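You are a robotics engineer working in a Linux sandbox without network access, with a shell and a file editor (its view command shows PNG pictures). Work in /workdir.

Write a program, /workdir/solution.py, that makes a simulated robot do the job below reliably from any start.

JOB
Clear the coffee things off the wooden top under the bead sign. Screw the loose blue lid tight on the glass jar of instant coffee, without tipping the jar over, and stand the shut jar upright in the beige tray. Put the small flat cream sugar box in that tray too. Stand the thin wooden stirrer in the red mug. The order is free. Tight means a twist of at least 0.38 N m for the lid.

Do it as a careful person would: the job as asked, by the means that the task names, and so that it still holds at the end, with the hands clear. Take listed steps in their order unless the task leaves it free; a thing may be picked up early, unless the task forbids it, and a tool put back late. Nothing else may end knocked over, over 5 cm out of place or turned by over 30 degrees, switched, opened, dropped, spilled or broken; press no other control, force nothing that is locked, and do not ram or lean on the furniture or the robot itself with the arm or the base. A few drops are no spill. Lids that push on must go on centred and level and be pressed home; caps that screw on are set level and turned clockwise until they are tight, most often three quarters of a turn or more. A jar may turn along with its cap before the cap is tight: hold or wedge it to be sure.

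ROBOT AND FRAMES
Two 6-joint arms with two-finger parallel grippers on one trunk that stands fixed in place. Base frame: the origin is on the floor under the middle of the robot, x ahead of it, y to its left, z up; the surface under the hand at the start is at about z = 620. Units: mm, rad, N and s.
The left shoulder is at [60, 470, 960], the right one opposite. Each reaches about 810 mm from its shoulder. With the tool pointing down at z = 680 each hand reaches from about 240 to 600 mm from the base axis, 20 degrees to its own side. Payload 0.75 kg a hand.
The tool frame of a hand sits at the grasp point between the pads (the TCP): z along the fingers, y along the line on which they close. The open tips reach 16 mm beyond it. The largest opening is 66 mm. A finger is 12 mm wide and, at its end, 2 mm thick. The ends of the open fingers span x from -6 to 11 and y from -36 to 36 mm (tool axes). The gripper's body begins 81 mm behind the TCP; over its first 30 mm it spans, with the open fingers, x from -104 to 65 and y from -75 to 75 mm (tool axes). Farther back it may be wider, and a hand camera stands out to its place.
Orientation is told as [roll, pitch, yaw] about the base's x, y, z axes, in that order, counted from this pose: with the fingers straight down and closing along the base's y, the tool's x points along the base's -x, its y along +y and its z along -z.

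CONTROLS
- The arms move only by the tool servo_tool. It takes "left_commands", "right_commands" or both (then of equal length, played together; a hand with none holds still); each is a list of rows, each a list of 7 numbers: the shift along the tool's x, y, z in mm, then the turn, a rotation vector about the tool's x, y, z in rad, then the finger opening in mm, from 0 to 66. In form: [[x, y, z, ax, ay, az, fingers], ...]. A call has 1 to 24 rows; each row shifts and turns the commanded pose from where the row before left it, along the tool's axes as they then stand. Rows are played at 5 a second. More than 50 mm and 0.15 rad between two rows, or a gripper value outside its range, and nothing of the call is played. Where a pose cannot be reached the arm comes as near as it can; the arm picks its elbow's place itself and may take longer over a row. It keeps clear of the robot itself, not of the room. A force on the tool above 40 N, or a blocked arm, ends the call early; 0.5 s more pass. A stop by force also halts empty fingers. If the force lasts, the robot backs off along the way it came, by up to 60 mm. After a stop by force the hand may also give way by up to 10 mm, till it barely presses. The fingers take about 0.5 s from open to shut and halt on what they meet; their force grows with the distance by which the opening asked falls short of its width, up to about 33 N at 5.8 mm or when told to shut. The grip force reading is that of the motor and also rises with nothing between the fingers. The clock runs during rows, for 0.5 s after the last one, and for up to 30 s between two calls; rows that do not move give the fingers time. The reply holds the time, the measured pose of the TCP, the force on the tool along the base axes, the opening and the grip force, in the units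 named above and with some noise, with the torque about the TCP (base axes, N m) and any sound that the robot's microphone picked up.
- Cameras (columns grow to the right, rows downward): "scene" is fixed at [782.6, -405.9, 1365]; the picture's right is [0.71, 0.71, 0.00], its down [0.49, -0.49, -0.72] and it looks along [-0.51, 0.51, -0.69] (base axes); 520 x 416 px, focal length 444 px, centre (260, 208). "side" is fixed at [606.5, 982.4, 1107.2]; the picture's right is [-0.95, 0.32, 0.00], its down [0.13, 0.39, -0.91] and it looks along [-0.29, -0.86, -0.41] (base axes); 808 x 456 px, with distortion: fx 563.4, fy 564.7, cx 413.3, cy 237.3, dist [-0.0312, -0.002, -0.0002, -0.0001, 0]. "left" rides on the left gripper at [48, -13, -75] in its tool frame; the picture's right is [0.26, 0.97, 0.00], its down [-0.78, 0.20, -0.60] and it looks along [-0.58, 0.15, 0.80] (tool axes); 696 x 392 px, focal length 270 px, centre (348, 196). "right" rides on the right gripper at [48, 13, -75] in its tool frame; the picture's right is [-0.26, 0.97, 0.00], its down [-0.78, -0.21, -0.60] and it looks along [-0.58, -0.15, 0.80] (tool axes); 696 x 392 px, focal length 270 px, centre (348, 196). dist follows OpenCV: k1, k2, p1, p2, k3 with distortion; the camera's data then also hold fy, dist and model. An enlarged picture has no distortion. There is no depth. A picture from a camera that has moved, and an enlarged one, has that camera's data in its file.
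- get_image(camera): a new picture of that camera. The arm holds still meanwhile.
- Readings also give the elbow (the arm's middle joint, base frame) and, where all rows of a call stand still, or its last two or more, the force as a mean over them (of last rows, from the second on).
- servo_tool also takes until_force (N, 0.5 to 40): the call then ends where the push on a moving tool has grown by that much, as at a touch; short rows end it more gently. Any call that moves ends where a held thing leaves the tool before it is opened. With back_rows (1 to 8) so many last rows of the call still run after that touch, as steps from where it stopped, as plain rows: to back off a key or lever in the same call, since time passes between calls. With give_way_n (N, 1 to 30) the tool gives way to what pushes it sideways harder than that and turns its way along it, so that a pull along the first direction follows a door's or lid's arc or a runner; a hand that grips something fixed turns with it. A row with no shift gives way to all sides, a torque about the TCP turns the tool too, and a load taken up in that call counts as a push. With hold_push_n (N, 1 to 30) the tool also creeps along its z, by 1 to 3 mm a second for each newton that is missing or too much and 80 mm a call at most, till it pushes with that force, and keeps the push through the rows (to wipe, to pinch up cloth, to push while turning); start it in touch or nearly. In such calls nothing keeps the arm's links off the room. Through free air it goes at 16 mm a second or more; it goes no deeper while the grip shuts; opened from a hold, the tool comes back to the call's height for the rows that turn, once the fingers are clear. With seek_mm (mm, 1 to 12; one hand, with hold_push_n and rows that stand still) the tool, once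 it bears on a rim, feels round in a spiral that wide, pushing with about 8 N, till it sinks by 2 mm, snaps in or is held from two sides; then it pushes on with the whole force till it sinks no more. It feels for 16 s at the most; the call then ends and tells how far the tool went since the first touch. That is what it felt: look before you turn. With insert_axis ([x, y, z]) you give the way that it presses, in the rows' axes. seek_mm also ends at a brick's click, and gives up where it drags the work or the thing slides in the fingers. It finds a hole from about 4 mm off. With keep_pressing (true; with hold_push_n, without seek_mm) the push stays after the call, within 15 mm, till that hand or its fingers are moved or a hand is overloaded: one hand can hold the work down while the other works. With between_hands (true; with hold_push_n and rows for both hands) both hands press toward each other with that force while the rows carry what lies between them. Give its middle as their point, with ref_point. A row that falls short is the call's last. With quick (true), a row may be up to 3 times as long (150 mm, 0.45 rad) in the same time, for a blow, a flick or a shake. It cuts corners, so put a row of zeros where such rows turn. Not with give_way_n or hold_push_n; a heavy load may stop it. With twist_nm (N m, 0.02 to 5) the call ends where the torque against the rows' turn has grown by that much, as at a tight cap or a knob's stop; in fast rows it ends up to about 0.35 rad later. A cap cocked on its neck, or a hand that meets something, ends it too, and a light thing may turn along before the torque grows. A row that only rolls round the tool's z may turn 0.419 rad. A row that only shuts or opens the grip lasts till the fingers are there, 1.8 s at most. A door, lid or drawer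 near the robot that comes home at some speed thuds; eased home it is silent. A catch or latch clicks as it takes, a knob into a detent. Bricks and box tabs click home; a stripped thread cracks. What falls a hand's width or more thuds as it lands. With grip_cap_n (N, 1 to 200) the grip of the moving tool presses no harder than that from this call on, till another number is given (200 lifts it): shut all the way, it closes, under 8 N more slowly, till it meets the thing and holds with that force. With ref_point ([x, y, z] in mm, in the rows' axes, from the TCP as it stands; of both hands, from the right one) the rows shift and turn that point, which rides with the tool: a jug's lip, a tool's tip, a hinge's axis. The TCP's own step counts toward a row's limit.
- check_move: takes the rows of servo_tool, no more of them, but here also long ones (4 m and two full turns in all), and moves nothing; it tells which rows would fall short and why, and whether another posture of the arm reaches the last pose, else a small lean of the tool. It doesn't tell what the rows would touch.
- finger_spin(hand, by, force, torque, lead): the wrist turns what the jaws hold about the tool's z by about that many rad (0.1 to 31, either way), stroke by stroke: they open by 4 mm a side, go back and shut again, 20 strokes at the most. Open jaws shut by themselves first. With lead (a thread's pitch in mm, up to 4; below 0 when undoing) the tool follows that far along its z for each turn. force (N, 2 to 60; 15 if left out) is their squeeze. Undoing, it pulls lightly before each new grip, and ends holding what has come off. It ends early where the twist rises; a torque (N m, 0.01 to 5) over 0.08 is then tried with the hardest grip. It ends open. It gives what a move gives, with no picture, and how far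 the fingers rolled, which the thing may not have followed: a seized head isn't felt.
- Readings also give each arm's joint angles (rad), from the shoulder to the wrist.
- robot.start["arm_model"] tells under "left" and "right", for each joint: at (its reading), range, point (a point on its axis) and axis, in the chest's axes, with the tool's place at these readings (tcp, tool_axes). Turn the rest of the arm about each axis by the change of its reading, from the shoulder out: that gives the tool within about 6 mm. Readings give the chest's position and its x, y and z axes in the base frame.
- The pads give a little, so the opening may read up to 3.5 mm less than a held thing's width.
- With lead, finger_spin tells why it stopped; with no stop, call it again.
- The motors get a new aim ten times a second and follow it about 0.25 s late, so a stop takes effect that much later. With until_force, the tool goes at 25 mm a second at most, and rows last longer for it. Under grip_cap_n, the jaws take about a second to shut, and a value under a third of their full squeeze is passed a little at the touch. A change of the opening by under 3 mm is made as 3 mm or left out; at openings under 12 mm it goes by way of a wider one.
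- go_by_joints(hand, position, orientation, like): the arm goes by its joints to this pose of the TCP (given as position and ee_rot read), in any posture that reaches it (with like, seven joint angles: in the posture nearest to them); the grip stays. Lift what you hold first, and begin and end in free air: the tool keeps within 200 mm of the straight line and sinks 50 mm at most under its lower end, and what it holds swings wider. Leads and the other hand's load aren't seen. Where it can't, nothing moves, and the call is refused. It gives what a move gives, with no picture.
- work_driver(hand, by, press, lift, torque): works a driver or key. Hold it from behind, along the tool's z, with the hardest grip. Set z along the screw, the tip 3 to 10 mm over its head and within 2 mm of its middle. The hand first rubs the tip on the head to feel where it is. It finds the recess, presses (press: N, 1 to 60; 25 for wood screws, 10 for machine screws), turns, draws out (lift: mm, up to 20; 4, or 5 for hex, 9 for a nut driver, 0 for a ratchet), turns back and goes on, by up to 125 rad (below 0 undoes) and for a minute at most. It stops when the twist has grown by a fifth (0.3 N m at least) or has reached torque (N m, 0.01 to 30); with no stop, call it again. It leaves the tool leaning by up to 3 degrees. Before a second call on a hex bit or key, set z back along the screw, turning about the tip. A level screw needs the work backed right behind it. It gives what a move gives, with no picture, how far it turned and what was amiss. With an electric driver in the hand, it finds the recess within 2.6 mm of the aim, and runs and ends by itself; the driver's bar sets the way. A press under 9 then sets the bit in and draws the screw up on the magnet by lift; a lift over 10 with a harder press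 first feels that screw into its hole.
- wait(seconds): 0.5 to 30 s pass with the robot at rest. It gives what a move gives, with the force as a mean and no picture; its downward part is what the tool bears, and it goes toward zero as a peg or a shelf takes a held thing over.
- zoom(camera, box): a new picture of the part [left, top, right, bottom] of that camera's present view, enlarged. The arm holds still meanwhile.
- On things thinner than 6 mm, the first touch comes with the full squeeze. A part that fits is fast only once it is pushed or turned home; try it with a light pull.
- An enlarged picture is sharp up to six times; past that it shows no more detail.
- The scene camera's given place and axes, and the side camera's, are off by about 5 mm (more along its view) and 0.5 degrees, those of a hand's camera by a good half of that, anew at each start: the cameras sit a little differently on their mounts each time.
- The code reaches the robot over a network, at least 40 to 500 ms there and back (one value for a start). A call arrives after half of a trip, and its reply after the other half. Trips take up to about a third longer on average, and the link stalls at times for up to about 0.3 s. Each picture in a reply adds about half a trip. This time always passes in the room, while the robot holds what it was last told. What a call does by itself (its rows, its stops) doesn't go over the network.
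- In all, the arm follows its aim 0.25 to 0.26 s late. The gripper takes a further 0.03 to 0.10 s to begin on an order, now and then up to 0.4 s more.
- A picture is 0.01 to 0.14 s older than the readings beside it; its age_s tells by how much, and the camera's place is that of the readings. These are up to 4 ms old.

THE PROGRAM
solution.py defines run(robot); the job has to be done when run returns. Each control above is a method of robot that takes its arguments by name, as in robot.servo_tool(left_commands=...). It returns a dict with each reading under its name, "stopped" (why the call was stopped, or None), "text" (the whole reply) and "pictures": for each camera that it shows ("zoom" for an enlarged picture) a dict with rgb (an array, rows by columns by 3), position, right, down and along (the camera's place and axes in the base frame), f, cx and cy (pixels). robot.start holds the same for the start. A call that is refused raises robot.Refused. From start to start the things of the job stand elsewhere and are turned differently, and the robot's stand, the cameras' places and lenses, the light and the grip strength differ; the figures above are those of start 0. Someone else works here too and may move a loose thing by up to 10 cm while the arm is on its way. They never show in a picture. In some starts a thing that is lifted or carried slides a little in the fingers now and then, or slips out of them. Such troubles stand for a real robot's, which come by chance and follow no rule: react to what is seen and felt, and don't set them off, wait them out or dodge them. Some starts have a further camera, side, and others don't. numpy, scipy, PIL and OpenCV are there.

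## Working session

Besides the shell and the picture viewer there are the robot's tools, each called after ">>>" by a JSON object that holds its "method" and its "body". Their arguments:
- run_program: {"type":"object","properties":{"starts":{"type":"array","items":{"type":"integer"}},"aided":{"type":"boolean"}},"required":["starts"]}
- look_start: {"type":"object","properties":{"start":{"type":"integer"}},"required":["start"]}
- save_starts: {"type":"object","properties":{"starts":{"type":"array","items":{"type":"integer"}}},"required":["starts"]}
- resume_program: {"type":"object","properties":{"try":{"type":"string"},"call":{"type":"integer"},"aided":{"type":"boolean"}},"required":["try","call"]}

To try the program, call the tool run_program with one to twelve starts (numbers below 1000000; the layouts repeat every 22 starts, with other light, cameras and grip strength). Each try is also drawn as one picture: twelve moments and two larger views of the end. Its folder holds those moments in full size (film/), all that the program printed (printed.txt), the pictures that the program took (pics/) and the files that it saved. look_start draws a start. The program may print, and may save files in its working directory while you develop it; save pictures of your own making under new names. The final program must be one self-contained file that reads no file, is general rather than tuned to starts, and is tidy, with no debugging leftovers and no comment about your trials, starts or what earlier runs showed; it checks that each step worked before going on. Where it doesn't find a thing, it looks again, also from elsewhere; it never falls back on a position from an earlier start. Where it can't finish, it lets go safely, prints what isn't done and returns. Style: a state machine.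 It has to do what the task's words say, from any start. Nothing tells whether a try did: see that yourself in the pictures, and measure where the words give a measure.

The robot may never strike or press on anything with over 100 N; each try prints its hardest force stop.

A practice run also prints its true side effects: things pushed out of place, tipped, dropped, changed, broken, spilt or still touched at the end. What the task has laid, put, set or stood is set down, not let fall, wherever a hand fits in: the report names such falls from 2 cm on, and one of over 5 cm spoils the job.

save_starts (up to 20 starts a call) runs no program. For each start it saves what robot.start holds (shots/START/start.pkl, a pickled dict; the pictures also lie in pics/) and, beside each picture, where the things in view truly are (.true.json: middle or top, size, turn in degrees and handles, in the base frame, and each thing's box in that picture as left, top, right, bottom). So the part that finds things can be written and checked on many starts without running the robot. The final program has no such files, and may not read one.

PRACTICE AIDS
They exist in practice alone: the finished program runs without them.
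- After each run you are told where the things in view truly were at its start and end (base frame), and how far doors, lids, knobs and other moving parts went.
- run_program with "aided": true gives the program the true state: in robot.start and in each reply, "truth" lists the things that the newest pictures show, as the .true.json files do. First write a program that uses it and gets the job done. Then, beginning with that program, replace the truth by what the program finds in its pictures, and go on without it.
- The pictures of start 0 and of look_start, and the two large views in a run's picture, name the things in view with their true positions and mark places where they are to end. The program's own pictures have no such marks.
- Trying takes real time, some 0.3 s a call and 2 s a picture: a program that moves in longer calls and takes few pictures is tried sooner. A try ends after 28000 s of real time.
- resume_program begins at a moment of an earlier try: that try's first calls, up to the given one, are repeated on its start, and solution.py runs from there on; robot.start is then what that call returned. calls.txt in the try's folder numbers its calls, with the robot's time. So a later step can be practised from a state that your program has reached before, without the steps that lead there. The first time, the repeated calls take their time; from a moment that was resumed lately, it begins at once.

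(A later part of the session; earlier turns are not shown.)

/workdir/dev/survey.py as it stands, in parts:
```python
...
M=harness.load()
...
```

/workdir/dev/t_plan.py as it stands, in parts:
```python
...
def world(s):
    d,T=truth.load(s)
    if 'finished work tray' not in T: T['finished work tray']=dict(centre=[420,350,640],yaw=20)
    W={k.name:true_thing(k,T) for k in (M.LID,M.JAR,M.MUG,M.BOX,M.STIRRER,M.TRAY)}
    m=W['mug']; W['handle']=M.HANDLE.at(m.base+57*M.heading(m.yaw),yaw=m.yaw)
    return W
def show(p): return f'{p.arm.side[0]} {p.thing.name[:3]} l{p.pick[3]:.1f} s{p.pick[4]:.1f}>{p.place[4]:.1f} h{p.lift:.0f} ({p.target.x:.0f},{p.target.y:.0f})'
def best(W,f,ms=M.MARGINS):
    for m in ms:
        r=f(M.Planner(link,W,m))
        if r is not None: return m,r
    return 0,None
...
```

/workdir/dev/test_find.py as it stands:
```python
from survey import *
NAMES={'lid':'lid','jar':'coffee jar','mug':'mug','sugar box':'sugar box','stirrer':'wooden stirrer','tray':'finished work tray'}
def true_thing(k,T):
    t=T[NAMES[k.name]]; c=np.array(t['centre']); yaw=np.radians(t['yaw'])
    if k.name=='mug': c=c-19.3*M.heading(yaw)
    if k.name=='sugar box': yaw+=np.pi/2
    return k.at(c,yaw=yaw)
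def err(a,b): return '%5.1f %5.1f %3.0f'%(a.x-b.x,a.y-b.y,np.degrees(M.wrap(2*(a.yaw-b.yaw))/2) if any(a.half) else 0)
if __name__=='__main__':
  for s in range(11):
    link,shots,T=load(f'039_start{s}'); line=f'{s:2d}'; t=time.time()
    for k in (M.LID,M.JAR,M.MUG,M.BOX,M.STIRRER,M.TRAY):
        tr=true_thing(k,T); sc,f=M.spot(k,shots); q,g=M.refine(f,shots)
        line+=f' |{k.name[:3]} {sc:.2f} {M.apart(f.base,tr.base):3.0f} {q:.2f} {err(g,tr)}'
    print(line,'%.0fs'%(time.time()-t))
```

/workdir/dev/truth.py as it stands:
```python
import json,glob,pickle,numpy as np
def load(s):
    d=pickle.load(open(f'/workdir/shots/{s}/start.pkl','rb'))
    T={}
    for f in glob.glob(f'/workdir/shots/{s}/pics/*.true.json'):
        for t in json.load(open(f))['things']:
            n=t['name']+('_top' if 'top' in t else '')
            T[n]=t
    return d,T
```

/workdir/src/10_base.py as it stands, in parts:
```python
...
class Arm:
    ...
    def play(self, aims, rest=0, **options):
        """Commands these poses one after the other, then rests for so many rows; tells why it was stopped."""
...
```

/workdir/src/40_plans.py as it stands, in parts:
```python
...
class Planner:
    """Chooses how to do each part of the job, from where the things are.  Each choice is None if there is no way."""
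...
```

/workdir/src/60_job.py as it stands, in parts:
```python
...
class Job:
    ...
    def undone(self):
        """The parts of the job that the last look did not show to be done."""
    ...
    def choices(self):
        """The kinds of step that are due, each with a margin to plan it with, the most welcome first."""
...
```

```bash
cd /workdir/dev; python3 - <<'E'
s=open('t_plan.py').read()
s=s[:s.index("def best(")]+'''def play(W):
    J=M.Job.__new__(M.Job); J.things=W; J.tight=False; out=[]
    for i in range(12):
        for step,m in J.choices():
            p=step(M.Planner(link,W,m))
            if p: break
        else: break
        if isinstance(p,M.Transfer): out.append(f'{m:.0f} '+show(p)); W[p.thing.name]=p.target
        elif isinstance(p,M.Capping): out.append(f'{m:.0f} cap'); W.pop('lid'); W['jar']=M.SHUT_JAR.at(W['jar'].base)
        else: J.tight=True
    return out,J.undone()
if __name__=='__main__':
  for s in (map(int,sys.argv[1:]) if sys.argv[1:] else range(22)):
    t=time.time(); out,undone=play(world(s))
    print(s,' | '.join(out),undone or '','%.0fs'%(time.time()-t),flush=True)
'''
s=s.replace("l{p.pick[3]:.1f} s{p.pick[4]:.1f}>{p.place[4]:.1f} h{p.lift:.0f} ({p.target.x:.0f},{p.target.y:.0f})","l{p.pick[3]:.1f} h{p.lift:.0f}")
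open('t_plan.py','w').write(s)
E
(python3 t_plan.py $(seq 0 10) > /tmp/a.txt & python3 t_plan.py $(seq 11 21) > /tmp/b.txt; wait); cat /tmp/a.txt /tmp/b.txt
```

```text
0 24 l sug l0.5 h85 | 4 l jar l0.0 h18 | 4 cap | 24 l jar l0.0 h58 | 12 r sti l0.0 h300  2s
1 24 l jar l0.0 h18 | 24 l lid l0.2 h190 | 24 cap | 24 l jar l0.0 h58 | 12 l sug l0.5 h58 | 24 r sti l-0.3 h300  2s
2 24 l sug l0.3 h85 | 24 l jar l0.0 h18 | 24 r lid l0.0 h18 | 24 cap | 24 l jar l0.0 h58 | 24 r sti l-0.3 h300  2s
3 24 l sug l0.2 h85 | 24 l jar l0.0 h18 | 24 l lid l0.2 h190 | 24 cap | 24 l jar l0.0 h58 | 24 r sti l-0.3 h300  2s
4 24 l jar l0.0 h18 | 24 r lid l0.0 h18 | 24 cap | 24 l jar l0.0 h58 | 24 r sug l0.5 h18 | 12 l sug l0.0 h58 | 24 r sti l-0.3 h300  2s
5 24 l sug l0.5 h85 | 24 l jar l0.0 h18 | 24 l lid l0.2 h190 | 24 cap | 24 l jar l0.0 h58 | 4 r sti l0.0 h300  1s
6 24 l sug l0.2 h85 | 24 l jar l0.0 h18 | 24 l lid l0.2 h190 | 24 cap | 24 l jar l0.0 h58 | 12 r sti l-0.1 h300  3s
7 24 l jar l0.0 h18 | 24 r lid l0.5 h58 | 24 cap | 24 l jar l0.0 h58 | 12 l sug l0.5 h58 | 24 r sti l-0.3 h300  1s
8 24 l sug l0.6 h85 | 24 l jar l0.0 h18 | 24 r lid l0.0 h18 | 24 cap | 12 l jar l0.0 h58 | 24 r sti l-0.3 h300  1s
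9 24 l jar l0.0 h18 | 24 l lid l0.2 h190 | 24 cap | 24 l jar l0.0 h58 | 12 l sug l0.5 h58 | 24 r sti l-0.3 h300  1s
10 12 l jar l0.3 h18 | 12 r lid l0.0 h18 | 12 cap | 24 l jar l0.0 h58 | 24 r sug l0.5 h18 | 12 l sug l0.0 h58 | 24 r sti l-0.3 h300  2s
11 12 l jar l0.3 h18 | 12 r lid l0.0 h18 | 12 cap | 24 l jar l0.0 h58 | 24 r sug l0.6 h85 | 12 l sug l0.0 h58 | 24 r sti l-0.1 h300  3s
12 24 l sug l0.3 h190 | 24 l jar l0.0 h18 | 24 cap | 24 l jar l0.0 h58 | 12 r sti l0.2 h300  2s
13 24 l sug l0.5 h85 | 24 l jar l0.0 h58 | 24 l lid l0.2 h190 | 24 cap | 24 l jar l0.0 h58 | 24 r sti l-0.3 h300  2s
14 24 l sug l0.3 h85 | 24 l jar l0.0 h18 | 24 l lid l0.2 h190 | 24 cap | 24 l jar l0.0 h58 | 24 r sti l-0.3 h300  1s
15 24 l sug l0.6 h85 | 24 l jar l0.0 h58 | 24 r lid l0.5 h18 | 24 cap | 24 l jar l0.0 h58 | 12 r sti l-0.3 h300  1s
16 24 l sug l0.3 h85 | 24 l jar l0.0 h18 | 24 l lid l0.2 h190 | 24 cap | 24 l jar l0.0 h58 | 24 r sti l-0.3 h300  1s
17 12 l jar l0.0 h18 | 12 r lid l0.0 h18 | 12 cap | 24 l jar l0.0 h58 | 12 l sug l0.3 h58 | 24 r sti l-0.3 h300  5s
18 24 l sug l0.3 h85 | 24 l jar l0.0 h18 | 24 cap | 24 l jar l0.0 h58 | 24 r sti l-0.1 h300  1s
19 24 l sug l0.3 h85 | 24 l jar l0.0 h18 | 24 r lid l0.5 h58 | 24 cap | 24 l jar l0.0 h58 | 24 r sti l-0.1 h300  1s
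20 24 l sug l0.0 h85 | 24 l jar l0.0 h18 | 24 l lid l0.2 h190 | 24 cap | 24 l jar l0.0 h58 | 24 r sti l-0.3 h300  3s
21 24 l jar l0.3 h18 | 24 r lid l0.0 h18 | 24 cap | 24 l jar l0.0 h58 | 4 r sug l0.2 h18 | 12 l sug l0.0 h58 | 24 r sti l-0.3 h300  3s
```

>>> {"method": "run_program", "body": {"starts": [0,1,3,5,6,7,8,9,10,11,15], "aided": true}}

```text
start 0: the program ran to its end; ended at 798 s after 518 calls; force stops 0; side effects: none; picture: runs/044_start0/film.png
truly, at the start (base frame, mm): coffee jar middle [256.0, 176.0, 701.0], turned 21.0 degrees; wooden stirrer middle [470.0, -134.0, 622.0], turned -174.0 degrees; staff mug0 top [362.0, -33.0, 626.0], turned -2.0 degrees; finished work tray top [361.0, 405.0, 622.0], turned -40.0 degrees; sugar box middle [619.0, 189.0, 626.0], turned -34.0 degrees; mug middle [381.0, -34.0, 668.0], turned -2.0 degrees; lid middle [310.0, 60.0, 633.0], turned -90.0 degrees; finished work tray middle [361.0, 405.0, 640.0], turned -40.0 degrees
truly, at the end (base frame, mm): coffee jar middle [388.0, 159.0, 701.0], turned -169.0 degrees; wooden stirrer middle [470.0, -134.0, 622.0], turned -174.0 degrees; staff mug0 top [362.0, -33.0, 626.0], turned -2.0 degrees; finished work tray top [361.0, 405.0, 622.0], turned -40.0 degrees; sugar box middle [613.0, 114.0, 626.0], turned -29.0 degrees; mug middle [381.0, -34.0, 668.0], turned -2.0 degrees; lid middle [388.0, 159.0, 773.0], turned -102.0 degrees; finished work tray middle [361.0, 405.0, 640.0], turned -40.0 degrees; letter T bead middle [786.0, -100.0, 859.0], turned -62.0 degrees; letter N bead middle [786.0, -100.0, 786.0], turned -62.0 degrees; letter S bead middle [786.0, -3.0, 859.0], turned -62.0 degrees; letter M bead middle [786.0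, -3.0, 786.0], turned -62.0 degrees; letter H bead middle [786.0, -100.0, 713.0], turned -62.0 degrees; second top right small parts cabinet drawer middle [833.0, -181.0, 868.0], slid to 0.0 (shut 0.0, open 125.0); second top third small parts cabinet drawer middle [833.0, -84.0, 868.0], slid to 0.0 (shut 0.0, open 125.0); second second right small parts cabinet drawer middle [833.0, -181.0, 795.0], slid to 0.0 (shut 0.0, open 125.0)
truly, parts that move: capsule machine crank turns from 0 (shut) to 1110 (open) degrees: 0 at the start, 0 to 0 on the way, 0 at the end; top right small parts cabinet drawer slides from 0 (shut) to 125 (open) mm: 0 at the start, 0 to 0 on the way, 0 at the end; top third small parts cabinet drawer slides from 0 (shut) to 125 (open) mm: 0 at the start, 0 to 0 on the way, 0 at the end; second top left small parts cabinet drawer slides from 0 (shut) to 125 (open) mm: 0 at the start, 0 to 0 on the way, 0 at the end; second right small parts cabinet drawer slides from 0 (shut) to 125 (open) mm: 0 at the start, 0 to 0 on the way, 0 at the end; second top right small parts cabinet drawer slides from 0 (shut) to 125 (open) mm: 0 at the start, 0 to 0 on the way, 0 at the end; second top third small parts cabinet drawer slides from 0 (shut) to 125 (open) mm: 0 at the start, 0 to 0 on the way, 0 at the end; second second third small parts cabinet drawer slides from 0 (shut) to 125 (open) mm: 0 at the start, 0 to 0 on the way, 0 at the end
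Setback: the sugar box is not where it was expected.
Setback: the lid does not get tight.
Setback: the jar has been moved.
Setback: the jar has been moved.
Setback: the jar has been moved.
   watch tray []   watch mug [0. 0.]   watch jar [0.39]Setback: the jar has been moved.

start 1: the program ran to its end; ended at 750 s after 498 calls; force stops 0; side effects: none; picture: runs/044_start1/film.png
truly, at the start (base frame, mm): coffee jar middle [311.0, 96.0, 701.0], turned -14.0 degrees; wooden stirrer middle [384.0, -304.0, 622.0], turned -149.0 degrees; staff mug0 top [543.0, -69.0, 626.0], turned 9.0 degrees; finished work tray top [365.0, 383.0, 622.0], turned -51.0 degrees; sugar box middle [445.0, -9.0, 626.0], turned 93.0 degrees; lid middle [310.0, -40.0, 633.0], turned -90.0 degrees; mug middle [561.0, -66.0, 668.0], turned 9.0 degrees; finished work tray middle [365.0, 383.0, 640.0], turned -51.0 degrees
truly, at the end (base frame, mm): coffee jar middle [328.0, 425.0, 705.0], turned 12.0 degrees; wooden stirrer middle [559.0, -55.0, 688.0], turned -136.0 degrees; staff mug0 top [543.0, -69.0, 626.0], turned 9.0 degrees; finished work tray top [365.0, 383.0, 622.0], turned -51.0 degrees; sugar box middle [404.0, 335.0, 630.0], turned -155.0 degrees; lid middle [328.0, 425.0, 778.0], turned -37.0 degrees; finished work tray middle [365.0, 383.0, 640.0], turned -51.0 degrees; capsule machine crank middle [580.0, -630.0, 901.0], turned to 0.0 degrees (shut 0.0, open 1110.0)
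truly, parts that move: top third small parts cabinet drawer slides from 0 (shut) to 125 (open) mm: 0 at the start, 0 to 0 on the way, 0 at the end; top right small parts cabinet drawer slides from 0 (shut) to 125 (open) mm: 0 at the start, 0 to 0 on the way, 0 at the end; top second small parts cabinet drawer slides from 0 (shut) to 125 (open) mm: 0 at the start, 0 to 0 on the way, 0 at the end; capsule machine crank turns from 0 (shut) to 1110 (open) degrees: 0 at the start, 0 to 0 on the way, 0 at the end; top left small parts cabinet drawer slides from 0 (shut) to 125 (open) mm: 0 at the start, 0 to 0 on the way, 0 at the end; second top right small parts cabinet drawer slides from 0 (shut) to 125 (open) mm: 0 at the start, 0 to 0 on the way, 0 at the end; top plan chest drawer slides from 0 (shut) to 613 (open) mm: 0 at the start, 0 to 0 on the way, 0 at the end; second plan chest drawer slides from 0 (shut) to 613 (open) mm: -0 at the start, -0 to -0 on the way, -0 at the end
Setback: the stirrer is not where it was expected.
Not done: stand the jar in the tray.

start 3: the program ran to its end; ended at 1499 s after 859 calls; force stops 1, the hardest at 40 N; side effects: stirrer is still touched; picture: runs/044_start3/film.png
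truly, at the start (base frame, mm): coffee jar middle [301.0, 68.0, 701.0], turned 172.0 degrees; wooden stirrer middle [320.0, -324.0, 622.0], turned 104.0 degrees; staff mug0 top [596.0, -153.0, 626.0], turned -156.0 degrees; finished work tray top [515.0, 318.0, 622.0], turned -59.0 degrees; sugar box middle [411.0, 107.0, 626.0], turned 85.0 degrees; lid middle [310.0, -40.0, 633.0], turned -90.0 degrees; mug middle [579.0, -161.0, 668.0], turned -156.0 degrees; finished work tray middle [515.0, 318.0, 640.0], turned -59.0 degrees; letter T bead middle [786.0, -165.0, 859.0], turned -98.0 degrees; letter T bead middle [786.0, -199.0, 859.0], turned -62.0 degrees; letter S bead middle [787.0, -102.0, 859.0], turned -62.0 degrees; letter S bead middle [786.0, -68.0, 859.0], turned -98.0 degrees; letter U bead middle [786.0, -262.0, 859.0], turned -98.0 degrees; star charm middle [785.0, 265.0, 853.0], turned 148.0 degrees; star charm middle [787.0, 229.0, 853.0], turned -88.0 degrees; button middle [786.0, 327.0, 853.0], turned -105.0 degrees
truly, at the end (base frame, mm): coffee jar middle [486.0, 367.0, 705.0], turned 27.0 degrees; wooden stirrer middle [448.0, -204.0, 877.0], turned 83.0 degrees; staff mug0 top [596.0, -153.0, 626.0], turned -156.0 degrees; finished work tray top [515.0, 318.0, 622.0], turned -60.0 degrees; sugar box middle [545.0, 269.0, 630.0], turned 158.0 degrees; lid middle [486.0, 367.0, 778.0], turned -117.0 degrees; mug middle [579.0, -161.0, 668.0], turned -156.0 degrees; letter T bead middle [786.0, -165.0, 859.0], turned -98.0 degrees; letter T bead middle [786.0, -199.0, 859.0], turned -62.0 degrees; letter S bead middle [787.0, -102.0, 859.0], turned -62.0 degrees; letter U bead middle [786.0, -262.0, 859.0], turned -98.0 degrees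; letter S bead middle [786.0, -68.0, 859.0], turned -98.0 degrees; letter N bead middle [787.0, -166.0, 786.0], turned -98.0 degrees; letter N bead middle [787.0, -199.0, 786.0], turned -62.0 degrees; letter M bead middle [786.0, -102.0, 786.0], turned -62.0 degrees; letter T bead middle [820.0, -165.0, 859.0], turned -53.0 degrees
truly, parts that move: top third small parts cabinet drawer slides from 0 (shut) to 125 (open) mm: 0 at the start, 0 to 0 on the way, 0 at the end; top right small parts cabinet drawer slides from 0 (shut) to 125 (open) mm: 0 at the start, 0 to 0 on the way, 0 at the end; top second small parts cabinet drawer slides from 0 (shut) to 125 (open) mm: 0 at the start, 0 to 0 on the way, 0 at the end; second top third small parts cabinet drawer slides from 0 (shut) to 125 (open) mm: 0 at the start, 0 to 0 on the way, 0 at the end; top plan chest drawer slides from 0 (shut) to 613 (open) mm: 0 at the start, 0 to 0 on the way, 0 at the end; second top second small parts cabinet drawer slides from 0 (shut) to 125 (open) mm: 0 at the start, 0 to 0 on the way, 0 at the end; second third small parts cabinet drawer slides from 0 (shut) to 125 (open) mm: 0 at the start, 0 to 0 on the way, 0 at the end; capsule machine crank turns from 0 (shut) to 1110 (open) degrees: 0 at the start, 0 to 0 on the way, 0 at the end
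Setback: the left arm was stopped: stopped in row 3 (left hand): the held thing left the tool; the commanded p
Setback: the right arm was stopped: stopped in row 11 (right hand): the force on the tool passed its limit at 
Setback: the lid does not get tight.
Setback: go_by_joints was refused: it found no way there; nothing moved.
Setback: the stirrer has been moved.
Setback: go_by_joints was refused: it found no way there; nothing moved.

start 5: the program ran to its end; ended at 516 s after 410 calls; force stops 0; side effects: none; picture: runs/044_start5/film.png
truly, at the start (base frame, mm): coffee jar middle [264.0, 69.0, 701.0], turned -71.0 degrees; wooden stirrer middle [283.0, -276.0, 622.0], turned -175.0 degrees; staff mug0 top [449.0, -234.0, 626.0], turned -150.0 degrees; finished work tray top [544.0, 359.0, 622.0], turned 80.0 degrees; sugar box middle [506.0, 61.0, 626.0], turned -153.0 degrees; lid middle [310.0, -40.0, 633.0], turned -90.0 degrees; mug middle [433.0, -243.0, 668.0], turned -150.0 degrees
truly, at the end (base frame, mm): coffee jar middle [555.0, 414.0, 705.0], turned -15.0 degrees; wooden stirrer middle [470.0, -232.0, 688.0], turned -168.0 degrees; staff mug0 top [449.0, -234.0, 626.0], turned -150.0 degrees; finished work tray top [544.0, 359.0, 622.0], turned 80.0 degrees; sugar box middle [537.0, 307.0, 630.0], turned -152.0 degrees; lid middle [555.0, 414.0, 778.0], turned 86.0 degrees; mug middle [433.0, -243.0, 668.0], turned -150.0 degrees; capsule machine crank middle [580.0, -630.0, 901.0], turned to 0.0 degrees (shut 0.0, open 1110.0); hopper capsule middle [649.0, -569.0, 1065.0], turned -91.0 degrees; finished work tray middle [544.0, 359.0, 640.0], turned 80.0 degrees; hopper capsule middle [649.0, -620.0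, 1065.0], turned -90.0 degrees
truly, parts that move: top third small parts cabinet drawer slides from 0 (shut) to 125 (open) mm: 0 at the start, 0 to 0 on the way, 0 at the end; top right small parts cabinet drawer slides from 0 (shut) to 125 (open) mm: 0 at the start, 0 to 0 on the way, 0 at the end; top second small parts cabinet drawer slides from 0 (shut) to 125 (open) mm: 0 at the start, 0 to 0 on the way, 0 at the end; top plan chest drawer slides from 0 (shut) to 613 (open) mm: 0 at the start, 0 to 0 on the way, 0 at the end; second top third small parts cabinet drawer slides from 0 (shut) to 125 (open) mm: 0 at the start, 0 to 0 on the way, 0 at the end; second top second small parts cabinet drawer slides from 0 (shut) to 125 (open) mm: 0 at the start, 0 to 0 on the way, 0 at the end; second second second small parts cabinet drawer slides from 0 (shut) to 125 (open) mm: 0 at the start, 0 to 0 on the way, 0 at the end; capsule machine crank turns from 0 (shut) to 1110 (open) degrees: 0 at the start, 0 to 0 on the way, 0 at the end
Not done: stand the stirrer in the mug.

start 6: the program ran to its end; ended at 615 s after 496 calls; force stops 0; side effects: none; picture: runs/044_start6/film.png
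truly, at the start (base frame, mm): coffee jar middle [373.0, 69.0, 701.0], turned 120.0 degrees; wooden stirrer middle [443.0, -253.0, 622.0], turned -151.0 degrees; staff mug0 top [523.0, -54.0, 626.0], turned -56.0 degrees; finished work tray top [461.0, 395.0, 622.0], turned -115.0 degrees; sugar box middle [485.0, 128.0, 626.0], turned 1.0 degrees; finished work tray middle [461.0, 395.0, 640.0], turned -115.0 degrees; lid middle [310.0, -40.0, 633.0], turned -90.0 degrees; mug middle [533.0, -70.0, 668.0], turned -56.0 degrees; star charm middle [785.0, 265.0, 853.0], turned 148.0 degrees; button middle [787.0, 327.0, 853.0], turned -105.0 degrees; star charm middle [787.0, 229.0, 853.0], turned -88.0 degrees; button middle [787.0, 361.0, 853.0], turned 131.0 degrees; round bead middle [787.0, 167.0, 860.0], turned 165.0 degrees; round bead middle [787.0, 424.0, 860.0], turned -122.0 degrees; round bead middle [787.0, 327.0, 787.0], turned -173.0 degrees; button middle [787.0, 264.0, 780.0], turned 80.0 degrees
truly, at the end (base frame, mm): coffee jar middle [482.0, 446.0, 705.0], turned 157.0 degrees; wooden stirrer middle [528.0, -49.0, 680.0], turned -147.0 degrees; staff mug0 top [523.0, -54.0, 626.0], turned -56.0 degrees; finished work tray top [461.0, 395.0, 622.0], turned -115.0 degrees; sugar box middle [440.0, 344.0, 630.0], turned 28.0 degrees; lid middle [482.0, 446.0, 778.0], turned 95.0 degrees; finished work tray middle [461.0, 395.0, 640.0], turned -115.0 degrees; capsule machine crank middle [580.0, -630.0, 901.0], turned to 0.0 degrees (shut 0.0, open 1110.0); mug middle [533.0, -70.0, 668.0], turned -56.0 degrees
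truly, parts that move: top third small parts cabinet drawer slides from 0 (shut) to 125 (open) mm: 0 at the start, 0 to 0 on the way, 0 at the end; top right small parts cabinet drawer slides from 0 (shut) to 125 (open) mm: 0 at the start, 0 to 0 on the way, 0 at the end; top second small parts cabinet drawer slides from 0 (shut) to 125 (open) mm: 0 at the start, 0 to 0 on the way, 0 at the end; second third small parts cabinet drawer slides from 0 (shut) to 125 (open) mm: 0 at the start, 0 to 0 on the way, 0 at the end; capsule machine crank turns from 0 (shut) to 1110 (open) degrees: 0 at the start, 0 to 0 on the way, 0 at the end; top left small parts cabinet drawer slides from 0 (shut) to 125 (open) mm: 0 at the start, 0 to 0 on the way, 0 at the end; second second small parts cabinet drawer slides from 0 (shut) to 125 (open) mm: 0 at the start, 0 to 0 on the way, 0 at the end; second top right small parts cabinet drawer slides from 0 (shut) to 125 (open) mm: 0 at the start, 0 to 0 on the way, 0 at the end
Setback: the right arm was stopped: stopped in row 7 (right hand): the held thing left the tool; the commanded
The job is done.

start 7: the program ran to its end; ended at 980 s after 681 calls; force stops 1, the hardest at 40 N; side effects: none; picture: runs/044_start7/film.png
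truly, at the start (base frame, mm): coffee jar middle [359.0, 121.0, 701.0], turned -57.0 degrees; wooden stirrer middle [363.0, -198.0, 622.0], turned -90.0 degrees; staff mug0 top [487.0, -182.0, 626.0], turned 106.0 degrees; finished work tray top [455.0, 340.0, 622.0], turned 85.0 degrees; sugar box middle [559.0, 120.0, 626.0], turned 110.0 degrees; finished work tray middle [455.0, 340.0, 640.0], turned 85.0 degrees; lid middle [360.0, 10.0, 633.0], turned -90.0 degrees; mug middle [482.0, -164.0, 668.0], turned 106.0 degrees
truly, at the end (base frame, mm): coffee jar middle [460.0, 396.0, 705.0], turned 2.0 degrees; wooden stirrer middle [363.0, -198.0, 622.0], turned -90.0 degrees; staff mug0 top [487.0, -182.0, 626.0], turned 106.0 degrees; finished work tray top [455.0, 340.0, 622.0], turned 85.0 degrees; sugar box middle [457.0, 273.0, 630.0], turned 104.0 degrees; lid middle [460.0, 396.0, 777.0], turned 160.0 degrees; mug middle [482.0, -164.0, 668.0], turned 106.0 degrees; finished work tray middle [455.0, 340.0, 640.0], turned 85.0 degrees; capsule machine crank middle [630.0, -580.0, 901.0], turned to 0.0 degrees (shut 0.0, open 1110.0); hopper capsule middle [699.0, -520.0, 1065.0], turned -91.0 degrees
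truly, parts that move: top right small parts cabinet drawer slides from 0 (shut) to 125 (open) mm: 0 at the start, 0 to 0 on the way, 0 at the end; top third small parts cabinet drawer slides from 0 (shut) to 125 (open) mm: 0 at the start, 0 to 0 on the way, 0 at the end; top plan chest drawer slides from 0 (shut) to 613 (open) mm: 0 at the start, 0 to 0 on the way, 0 at the end; capsule machine crank turns from 0 (shut) to 1110 (open) degrees: 0 at the start, 0 to 0 on the way, 0 at the end; top second small parts cabinet drawer slides from 0 (shut) to 125 (open) mm: 0 at the start, 0 to 0 on the way, 0 at the end; second plan chest drawer slides from 0 (shut) to 613 (open) mm: -0 at the start, -0 to -0 on the way, -0 at the end; third plan chest drawer slides from 0 (shut) to 613 (open) mm: 0 at the start, 0 to 0 on the way, 0 at the end; top left small parts cabinet drawer slides from 0 (shut) to 125 (open) mm: 0 at the start, 0 to 0 on the way, 0 at the end
Setback: tightening was stopped: stopped in row 11 (left hand): the held thing left the tool; the commanded po
Setback: the right arm was stopped: stopped in row 13 (right hand): the force on the tool passed its limit at 
Not done: stand the jar in the tray; put the sugar box in the tray; stand the stirrer in the mug.

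start 8: the program ran to its end; ended at 1161 s after 722 calls; force stops 1, the hardest at 40 N; side effects: none; picture: runs/044_start8/film.png
truly, at the start (base frame, mm): coffee jar middle [335.0, 101.0, 701.0], turned 24.0 degrees; wooden stirrer middle [317.0, -241.0, 622.0], turned -18.0 degrees; staff mug0 top [443.0, -109.0, 626.0], turned -177.0 degrees; finished work tray top [363.0, 309.0, 622.0], turned -176.0 degrees; sugar box middle [606.0, 177.0, 626.0], turned 5.0 degrees; lid middle [310.0, -40.0, 633.0], turned -90.0 degrees; mug middle [424.0, -110.0, 668.0], turned -177.0 degrees; button middle [786.0, 361.0, 853.0], turned 131.0 degrees; button middle [786.0, 327.0, 853.0], turned -105.0 degrees; round bead middle [787.0, 425.0, 860.0], turned -122.0 degrees; round bead middle [787.0, 458.0, 860.0], turned 114.0 degrees; star charm middle [785.0, 265.0, 853.0], turned 148.0 degrees; finished work tray middle [363.0, 309.0, 640.0], turned -176.0 degrees; star charm middle [787.0, 229.0, 853.0], turned -88.0 degrees; round bead middle [786.0, 361.0, 787.0], turned 63.0 degrees; round bead middle [787.0, 328.0, 787.0], turned -173.0 degrees
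truly, at the end (base frame, mm): coffee jar middle [412.0, 343.0, 705.0], turned -159.0 degrees; wooden stirrer middle [317.0, -241.0, 622.0], turned -18.0 degrees; staff mug0 top [443.0, -109.0, 626.0], turned -177.0 degrees; finished work tray top [361.0, 312.0, 622.0], turned -176.0 degrees; sugar box middle [350.0, 289.0, 630.0], turned -64.0 degrees; lid middle [412.0, 343.0, 777.0], turned -16.0 degrees; finished work tray middle [361.0, 312.0, 640.0], turned -176.0 degrees; capsule machine crank middle [580.0, -630.0, 901.0], turned to 0.0 degrees (shut 0.0, open 1110.0); mug middle [424.0, -110.0, 668.0], turned -177.0 degrees; hopper capsule middle [649.0, -569.0, 1065.0], turned -91.0 degrees; hopper capsule middle [649.0, -620.0, 1065.0], turned -90.0 degrees
truly, parts that move: top third small parts cabinet drawer slides from 0 (shut) to 125 (open) mm: 0 at the start, 0 to 0 on the way, 0 at the end; top right small parts cabinet drawer slides from 0 (shut) to 125 (open) mm: 0 at the start, 0 to 0 on the way, 0 at the end; second top second small parts cabinet drawer slides from 0 (shut) to 125 (open) mm: 0 at the start, 0 to 0 on the way, 0 at the end; second top third small parts cabinet drawer slides from 0 (shut) to 125 (open) mm: 0 at the start, 0 to 0 on the way, 0 at the end; second third small parts cabinet drawer slides from 0 (shut) to 125 (open) mm: 0 at the start, 0 to 0 on the way, 0 at the end; capsule machine crank turns from 0 (shut) to 1110 (open) degrees: 0 at the start, 0 to 0 on the way, 0 at the end; top second small parts cabinet drawer slides from 0 (shut) to 125 (open) mm: 0 at the start, 0 to 0 on the way, 0 at the end; top left small parts cabinet drawer slides from 0 (shut) to 125 (open) mm: 0 at the start, 0 to 0 on the way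, 0 at the end
Setback: the right arm was stopped: stopped in row 11 (right hand): the force on the tool passed its limit at 
Setback: the right arm was stopped: stopped (left hand): the held thing left the tool; the commanded pose is n
Setback: the right arm was stopped: stopped in row 3 (left hand): the held thing left the tool; the commanded 
Not done: stand the jar in the tray; put the sugar box in the tray; stand the stirrer in the mug.

start 9: the program ran to its end; ended at 1431 s after 826 calls; force stops 2, the hardest at 40 N; side effects: sugar box was let fall 4 cm into its place; picture: runs/044_start9/film.png
truly, at the start (base frame, mm): coffee jar middle [465.0, 99.0, 701.0], turned -27.0 degrees; wooden stirrer middle [372.0, -286.0, 622.0], turned 78.0 degrees; staff mug0 top [506.0, -170.0, 626.0], turned 11.0 degrees; finished work tray top [393.0, 353.0, 622.0], turned 123.0 degrees; sugar box middle [446.0, 6.0, 626.0], turned 84.0 degrees; mug middle [524.0, -166.0, 668.0], turned 11.0 degrees; lid middle [310.0, -40.0, 633.0], turned -90.0 degrees; finished work tray middle [393.0, 353.0, 640.0], turned 123.0 degrees; letter S bead middle [786.0, -103.0, 859.0], turned -62.0 degrees; letter T bead middle [786.0, -166.0, 859.0], turned -98.0 degrees; letter S bead middle [786.0, -69.0, 859.0], turned -98.0 degrees; letter T bead middle [786.0, -200.0, 859.0], turned -62.0 degrees; letter R bead middle [786.0, -6.0, 859.0], turned -62.0 degrees; letter M bead middle [786.0, -103.0, 786.0], turned -62.0 degrees; letter N bead middle [786.0, -166.0, 786.0], turned -98.0 degrees; letter M bead middle [786.0, -69.0, 786.0], turned -98.0 degrees
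truly, at the end (base frame, mm): coffee jar middle [384.0, 98.0, 701.0], turned 29.0 degrees; wooden stirrer middle [372.0, -286.0, 622.0], turned 78.0 degrees; staff mug0 top [506.0, -170.0, 626.0], turned 11.0 degrees; finished work tray top [393.0, 353.0, 622.0], turned 123.0 degrees; sugar box middle [314.0, 38.0, 626.0], turned 68.0 degrees; lid middle [384.0, 98.0, 774.0], turned -176.0 degrees; mug middle [524.0, -166.0, 668.0], turned 11.0 degrees; top plan chest drawer middle [509.0, 80.0, 532.0], slid to 0.0 (shut 0.0, open 613.0); finished work tray middle [393.0, 353.0, 640.0], turned 123.0 degrees
truly, parts that move: top third small parts cabinet drawer slides from 0 (shut) to 125 (open) mm: 0 at the start, 0 to 0 on the way, 0 at the end; top right small parts cabinet drawer slides from 0 (shut) to 125 (open) mm: 0 at the start, 0 to 0 on the way, 0 at the end; top second small parts cabinet drawer slides from 0 (shut) to 125 (open) mm: 0 at the start, 0 to 0 on the way, 0 at the end; top left small parts cabinet drawer slides from 0 (shut) to 125 (open) mm: 0 at the start, 0 to 0 on the way, 0 at the end; second top right small parts cabinet drawer slides from 0 (shut) to 125 (open) mm: 0 at the start, 0 to 0 on the way, 0 at the end; capsule machine crank turns from 0 (shut) to 1110 (open) degrees: 0 at the start, 0 to 0 on the way, 0 at the end; top plan chest drawer slides from 0 (shut) to 613 (open) mm: 0 at the start, 0 to 0 on the way, 0 at the end; second plan chest drawer slides from 0 (shut) to 613 (open) mm: -0 at the start, -0 to -0 on the way, -0 at the end
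Setback: the jar has been moved.
Setback: the jar has been moved.
Setback: the jar has been moved.
Setback: the right arm was stopped: stopped in row 12 (right hand): the force on the tool passed its limit at 
Setback: the right arm was stopped: stopped in row 12 (right hand): the force on the tool passed its limit at 
Setback: the left arm was stopped: stopped in row 6 (left hand): the held thing left the tool; the commanded pose is now the measured one.

start 10: the program ran to its end; ended at 625 s after 424 calls; force stops 2, the hardest at 40 N; side effects: none; picture: runs/044_start10/film.png
truly, at the start (base frame, mm): coffee jar middle [447.0, -24.0, 701.0], turned 7.0 degrees; wooden stirrer middle [393.0, -355.0, 622.0], turned -34.0 degrees; staff mug0 top [596.0, -254.0, 626.0], turned 30.0 degrees; finished work tray top [452.0, 247.0, 622.0], turned 126.0 degrees; sugar box middle [541.0, -117.0, 626.0], turned -107.0 degrees; lid middle [310.0, -140.0, 633.0], turned -90.0 degrees; mug middle [612.0, -245.0, 668.0], turned 30.0 degrees; letter T bead middle [786.0, -265.0, 859.0], turned -98.0 degrees; letter T bead middle [786.0, -299.0, 859.0], turned -62.0 degrees; letter S bead middle [787.0, -202.0, 859.0], turned -62.0 degrees; letter S bead middle [786.0, -168.0, 859.0], turned -98.0 degrees; letter U bead middle [786.0, -362.0, 859.0], turned -98.0 degrees; letter U bead middle [786.0, -397.0, 859.0], turned -62.0 degrees; finished work tray middle [452.0, 247.0, 640.0], turned 126.0 degrees; letter R bead middle [786.0, -105.0, 859.0], turned -62.0 degrees; letter N bead middle [787.0, -266.0, 786.0], turned -98.0 degrees
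truly, at the end (base frame, mm): coffee jar middle [424.0, 307.0, 705.0], turned -6.0 degrees; wooden stirrer middle [393.0, -355.0, 622.0], turned -34.0 degrees; staff mug0 top [596.0, -254.0, 626.0], turned 30.0 degrees; finished work tray top [452.0, 247.0, 622.0], turned 126.0 degrees; sugar box middle [541.0, -117.0, 626.0], turned -107.0 degrees; lid middle [424.0, 307.0, 777.0], turned 157.0 degrees; finished work tray middle [452.0, 247.0, 640.0], turned 126.0 degrees; mug middle [612.0, -245.0, 668.0], turned 30.0 degrees
truly, parts that move: top second small parts cabinet drawer slides from 0 (shut) to 125 (open) mm: 0 at the start, 0 to 0 on the way, 0 at the end; top plan chest drawer slides from 0 (shut) to 613 (open) mm: 0 at the start, 0 to 0 on the way, 0 at the end; second top left small parts cabinet drawer slides from 0 (shut) to 125 (open) mm: 0 at the start, 0 to 0 on the way, 0 at the end; second top second small parts cabinet drawer slides from 0 (shut) to 125 (open) mm: 0 at the start, 0 to 0 on the way, 0 at the end; second second left small parts cabinet drawer slides from 0 (shut) to 125 (open) mm: 0 at the start, 0 to 0 on the way, 0 at the end; top left small parts cabinet drawer slides from 0 (shut) to 125 (open) mm: 0 at the start, 0 to 0 on the way, 0 at the end; second top third small parts cabinet drawer slides from 0 (shut) to 125 (open) mm: 0 at the start, 0 to 0 on the way, 0 at the end; second top right small parts cabinet drawer slides from 0 (shut) to 125 (open) mm: 0 at the start, 0 to 0 on the way, 0 at the end
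Setback: the left arm was stopped: stopped in row 2 (left hand): the force on the tool passed its limit at 40 
Setback: the left arm was stopped: stopped in row 2 (left hand): the force on the tool passed its limit at 40 
Not done: stand the jar in the tray; put the sugar box in the tray; stand the stirrer in the mug.

start 11: the program ran to its end; ended at 274 s after 201 calls; force stops 6, the hardest at 40 N; side effects: coffee jar is still touched; picture: runs/044_start11/film.png
truly, at the start (base frame, mm): coffee jar middle [355.0, -72.0, 701.0], turned 116.0 degrees; wooden stirrer middle [373.0, -272.0, 622.0], turned 23.0 degrees; staff mug0 top [543.0, -313.0, 626.0], turned -161.0 degrees; finished work tray top [499.0, 271.0, 622.0], turned 99.0 degrees; sugar box middle [593.0, -173.0, 626.0], turned 57.0 degrees; mug middle [525.0, -319.0, 668.0], turned -161.0 degrees; lid middle [360.0, -190.0, 633.0], turned -90.0 degrees; letter S bead middle [836.0, -253.0, 859.0], turned -62.0 degrees; letter T bead middle [836.0, -316.0, 859.0], turned -98.0 degrees; letter S bead middle [836.0, -219.0, 859.0], turned -98.0 degrees; finished work tray middle [499.0, 271.0, 640.0], turned 99.0 degrees; letter T bead middle [836.0, -350.0, 859.0], turned -62.0 degrees
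truly, at the end (base frame, mm): coffee jar middle [359.0, -81.0, 704.0], turned 115.0 degrees; wooden stirrer middle [373.0, -272.0, 622.0], turned 23.0 degrees; staff mug0 top [543.0, -313.0, 626.0], turned -161.0 degrees; finished work tray top [499.0, 271.0, 622.0], turned 99.0 degrees; sugar box middle [593.0, -173.0, 626.0], turned 57.0 degrees; lid middle [360.0, -190.0, 633.0], turned -90.0 degrees; top plan chest drawer middle [559.0, -70.0, 532.0], slid to 0.0 (shut 0.0, open 613.0); mug middle [525.0, -319.0, 668.0], turned -161.0 degrees; second plan chest drawer middle [559.0, -70.0, 431.0], slid to -0.0 (shut 0.0, open 613.0); finished work tray middle [499.0, 271.0, 640.0], turned 99.0 degrees
truly, parts that move: top second small parts cabinet drawer slides from 0 (shut) to 125 (open) mm: 0 at the start, 0 to 0 on the way, 0 at the end; top left small parts cabinet drawer slides from 0 (shut) to 125 (open) mm: 0 at the start, 0 to 0 on the way, 0 at the end; top plan chest drawer slides from 0 (shut) to 613 (open) mm: 0 at the start, 0 to 0 on the way, 0 at the end; second plan chest drawer slides from 0 (shut) to 613 (open) mm: -0 at the start, -0 to -0 on the way, -0 at the end
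Setback: the left arm was stopped: stopped in row 2 (left hand): the force on the tool passed its limit at 40 
Setback: the left arm was stopped: stopped in row 2 (left hand): the force on the tool passed its limit at 40 
Setback: the left arm was stopped: stopped in row 2 (left hand): the force on the tool passed its limit at 40 
Setback: the left arm was stopped: stopped in row 1 (left hand): the force on the tool passed its limit at 40 
Setback: the left arm was stopped: stopped in row 2 (left hand): the force on the tool passed its limit at 40 
Setback: the left arm was stopped: stopped in row 4 (left hand): the force on the tool passed its limit at 40 N (the readings are from after the stop); the commanded pose is now the measured one.

start 15: the program ran to its end; ended at 494 s after 383 calls; force stops 0; side effects: none; picture: runs/044_start15/film.png
truly, at the start (base frame, mm): coffee jar middle [338.0, 171.0, 701.0], turned -80.0 degrees; wooden stirrer middle [304.0, -173.0, 622.0], turned -4.0 degrees; staff mug0 top [512.0, 64.0, 626.0], turned -155.0 degrees; finished work tray top [432.0, 394.0, 622.0], turned -137.0 degrees; sugar box middle [594.0, 161.0, 626.0], turned 112.0 degrees; finished work tray middle [432.0, 394.0, 640.0], turned -137.0 degrees; lid middle [310.0, 60.0, 633.0], turned -90.0 degrees; mug middle [495.0, 56.0, 668.0], turned -155.0 degrees; button middle [786.0, 427.0, 853.0], turned -105.0 degrees; star charm middle [785.0, 365.0, 853.0], turned 148.0 degrees; button middle [786.0, 461.0, 853.0], turned 131.0 degrees; star charm middle [787.0, 329.0, 853.0], turned -88.0 degrees; round bead middle [787.0, 525.0, 860.0], turned -122.0 degrees; round bead middle [787.0, 428.0, 787.0], turned -173.0 degrees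; round bead middle [786.0, 461.0, 787.0], turned 63.0 degrees; round bead middle [787.0, 267.0, 860.0], turned 165.0 degrees
truly, at the end (base frame, mm): coffee jar middle [471.0, 437.0, 705.0], turned -59.0 degrees; wooden stirrer middle [532.0, 74.0, 688.0], turned 27.0 degrees; staff mug0 top [512.0, 64.0, 626.0], turned -155.0 degrees; finished work tray top [432.0, 394.0, 622.0], turned -137.0 degrees; sugar box middle [594.0, 161.0, 626.0], turned 112.0 degrees; lid middle [471.0, 437.0, 778.0], turned 153.0 degrees; capsule machine crank middle [580.0, -530.0, 901.0], turned to 0.0 degrees (shut 0.0, open 1110.0); finished work tray middle [432.0, 394.0, 640.0], turned -137.0 degrees; hopper capsule middle [649.0, -469.0, 1065.0], turned -91.0 degrees; hopper capsule middle [649.0, -520.0, 1065.0], turned -90.0 degrees; hopper capsule middle [675.0, -495.0, 1100.0], turned -90.0 degrees; hopper capsule middle [700.0, -469.0, 1065.0], turned -90.0 degrees; hopper capsule middle [649.0, -570.0, 1065.0], turned -89.0 degrees; hopper capsule middle [674.0, -545.0, 1100.0], turned -89.0 degrees; hopper capsule middle [649.0, -620.0, 1065.0], turned -91.0 degrees
truly, parts that move: capsule machine crank turns from 0 (shut) to 1110 (open) degrees: 0 at the start, 0 to 0 on the way, 0 at the end; top plan chest drawer slides from 0 (shut) to 613 (open) mm: 0 at the start, 0 to 0 on the way, 0 at the end; second top third small parts cabinet drawer slides from 0 (shut) to 125 (open) mm: 0 at the start, 0 to 0 on the way, 0 at the end; second top right small parts cabinet drawer slides from 0 (shut) to 125 (open) mm: 0 at the start, 0 to 0 on the way, 0 at the end; second plan chest drawer slides from 0 (shut) to 613 (open) mm: -0 at the start, -0 to -0 on the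 way, -0 at the end; top right small parts cabinet drawer slides from 0 (shut) to 125 (open) mm: 0 at the start, 0 to 0 on the way, 0 at the end; third plan chest drawer slides from 0 (shut) to 613 (open) mm: 0 at the start, 0 to 0 on the way, 0 at the end; second second third small parts cabinet drawer slides from 0 (shut) to 125 (open) mm: 0 at the start, 0 to 0 on the way, 0 at the end
Not done: put the sugar box in the tray.
```

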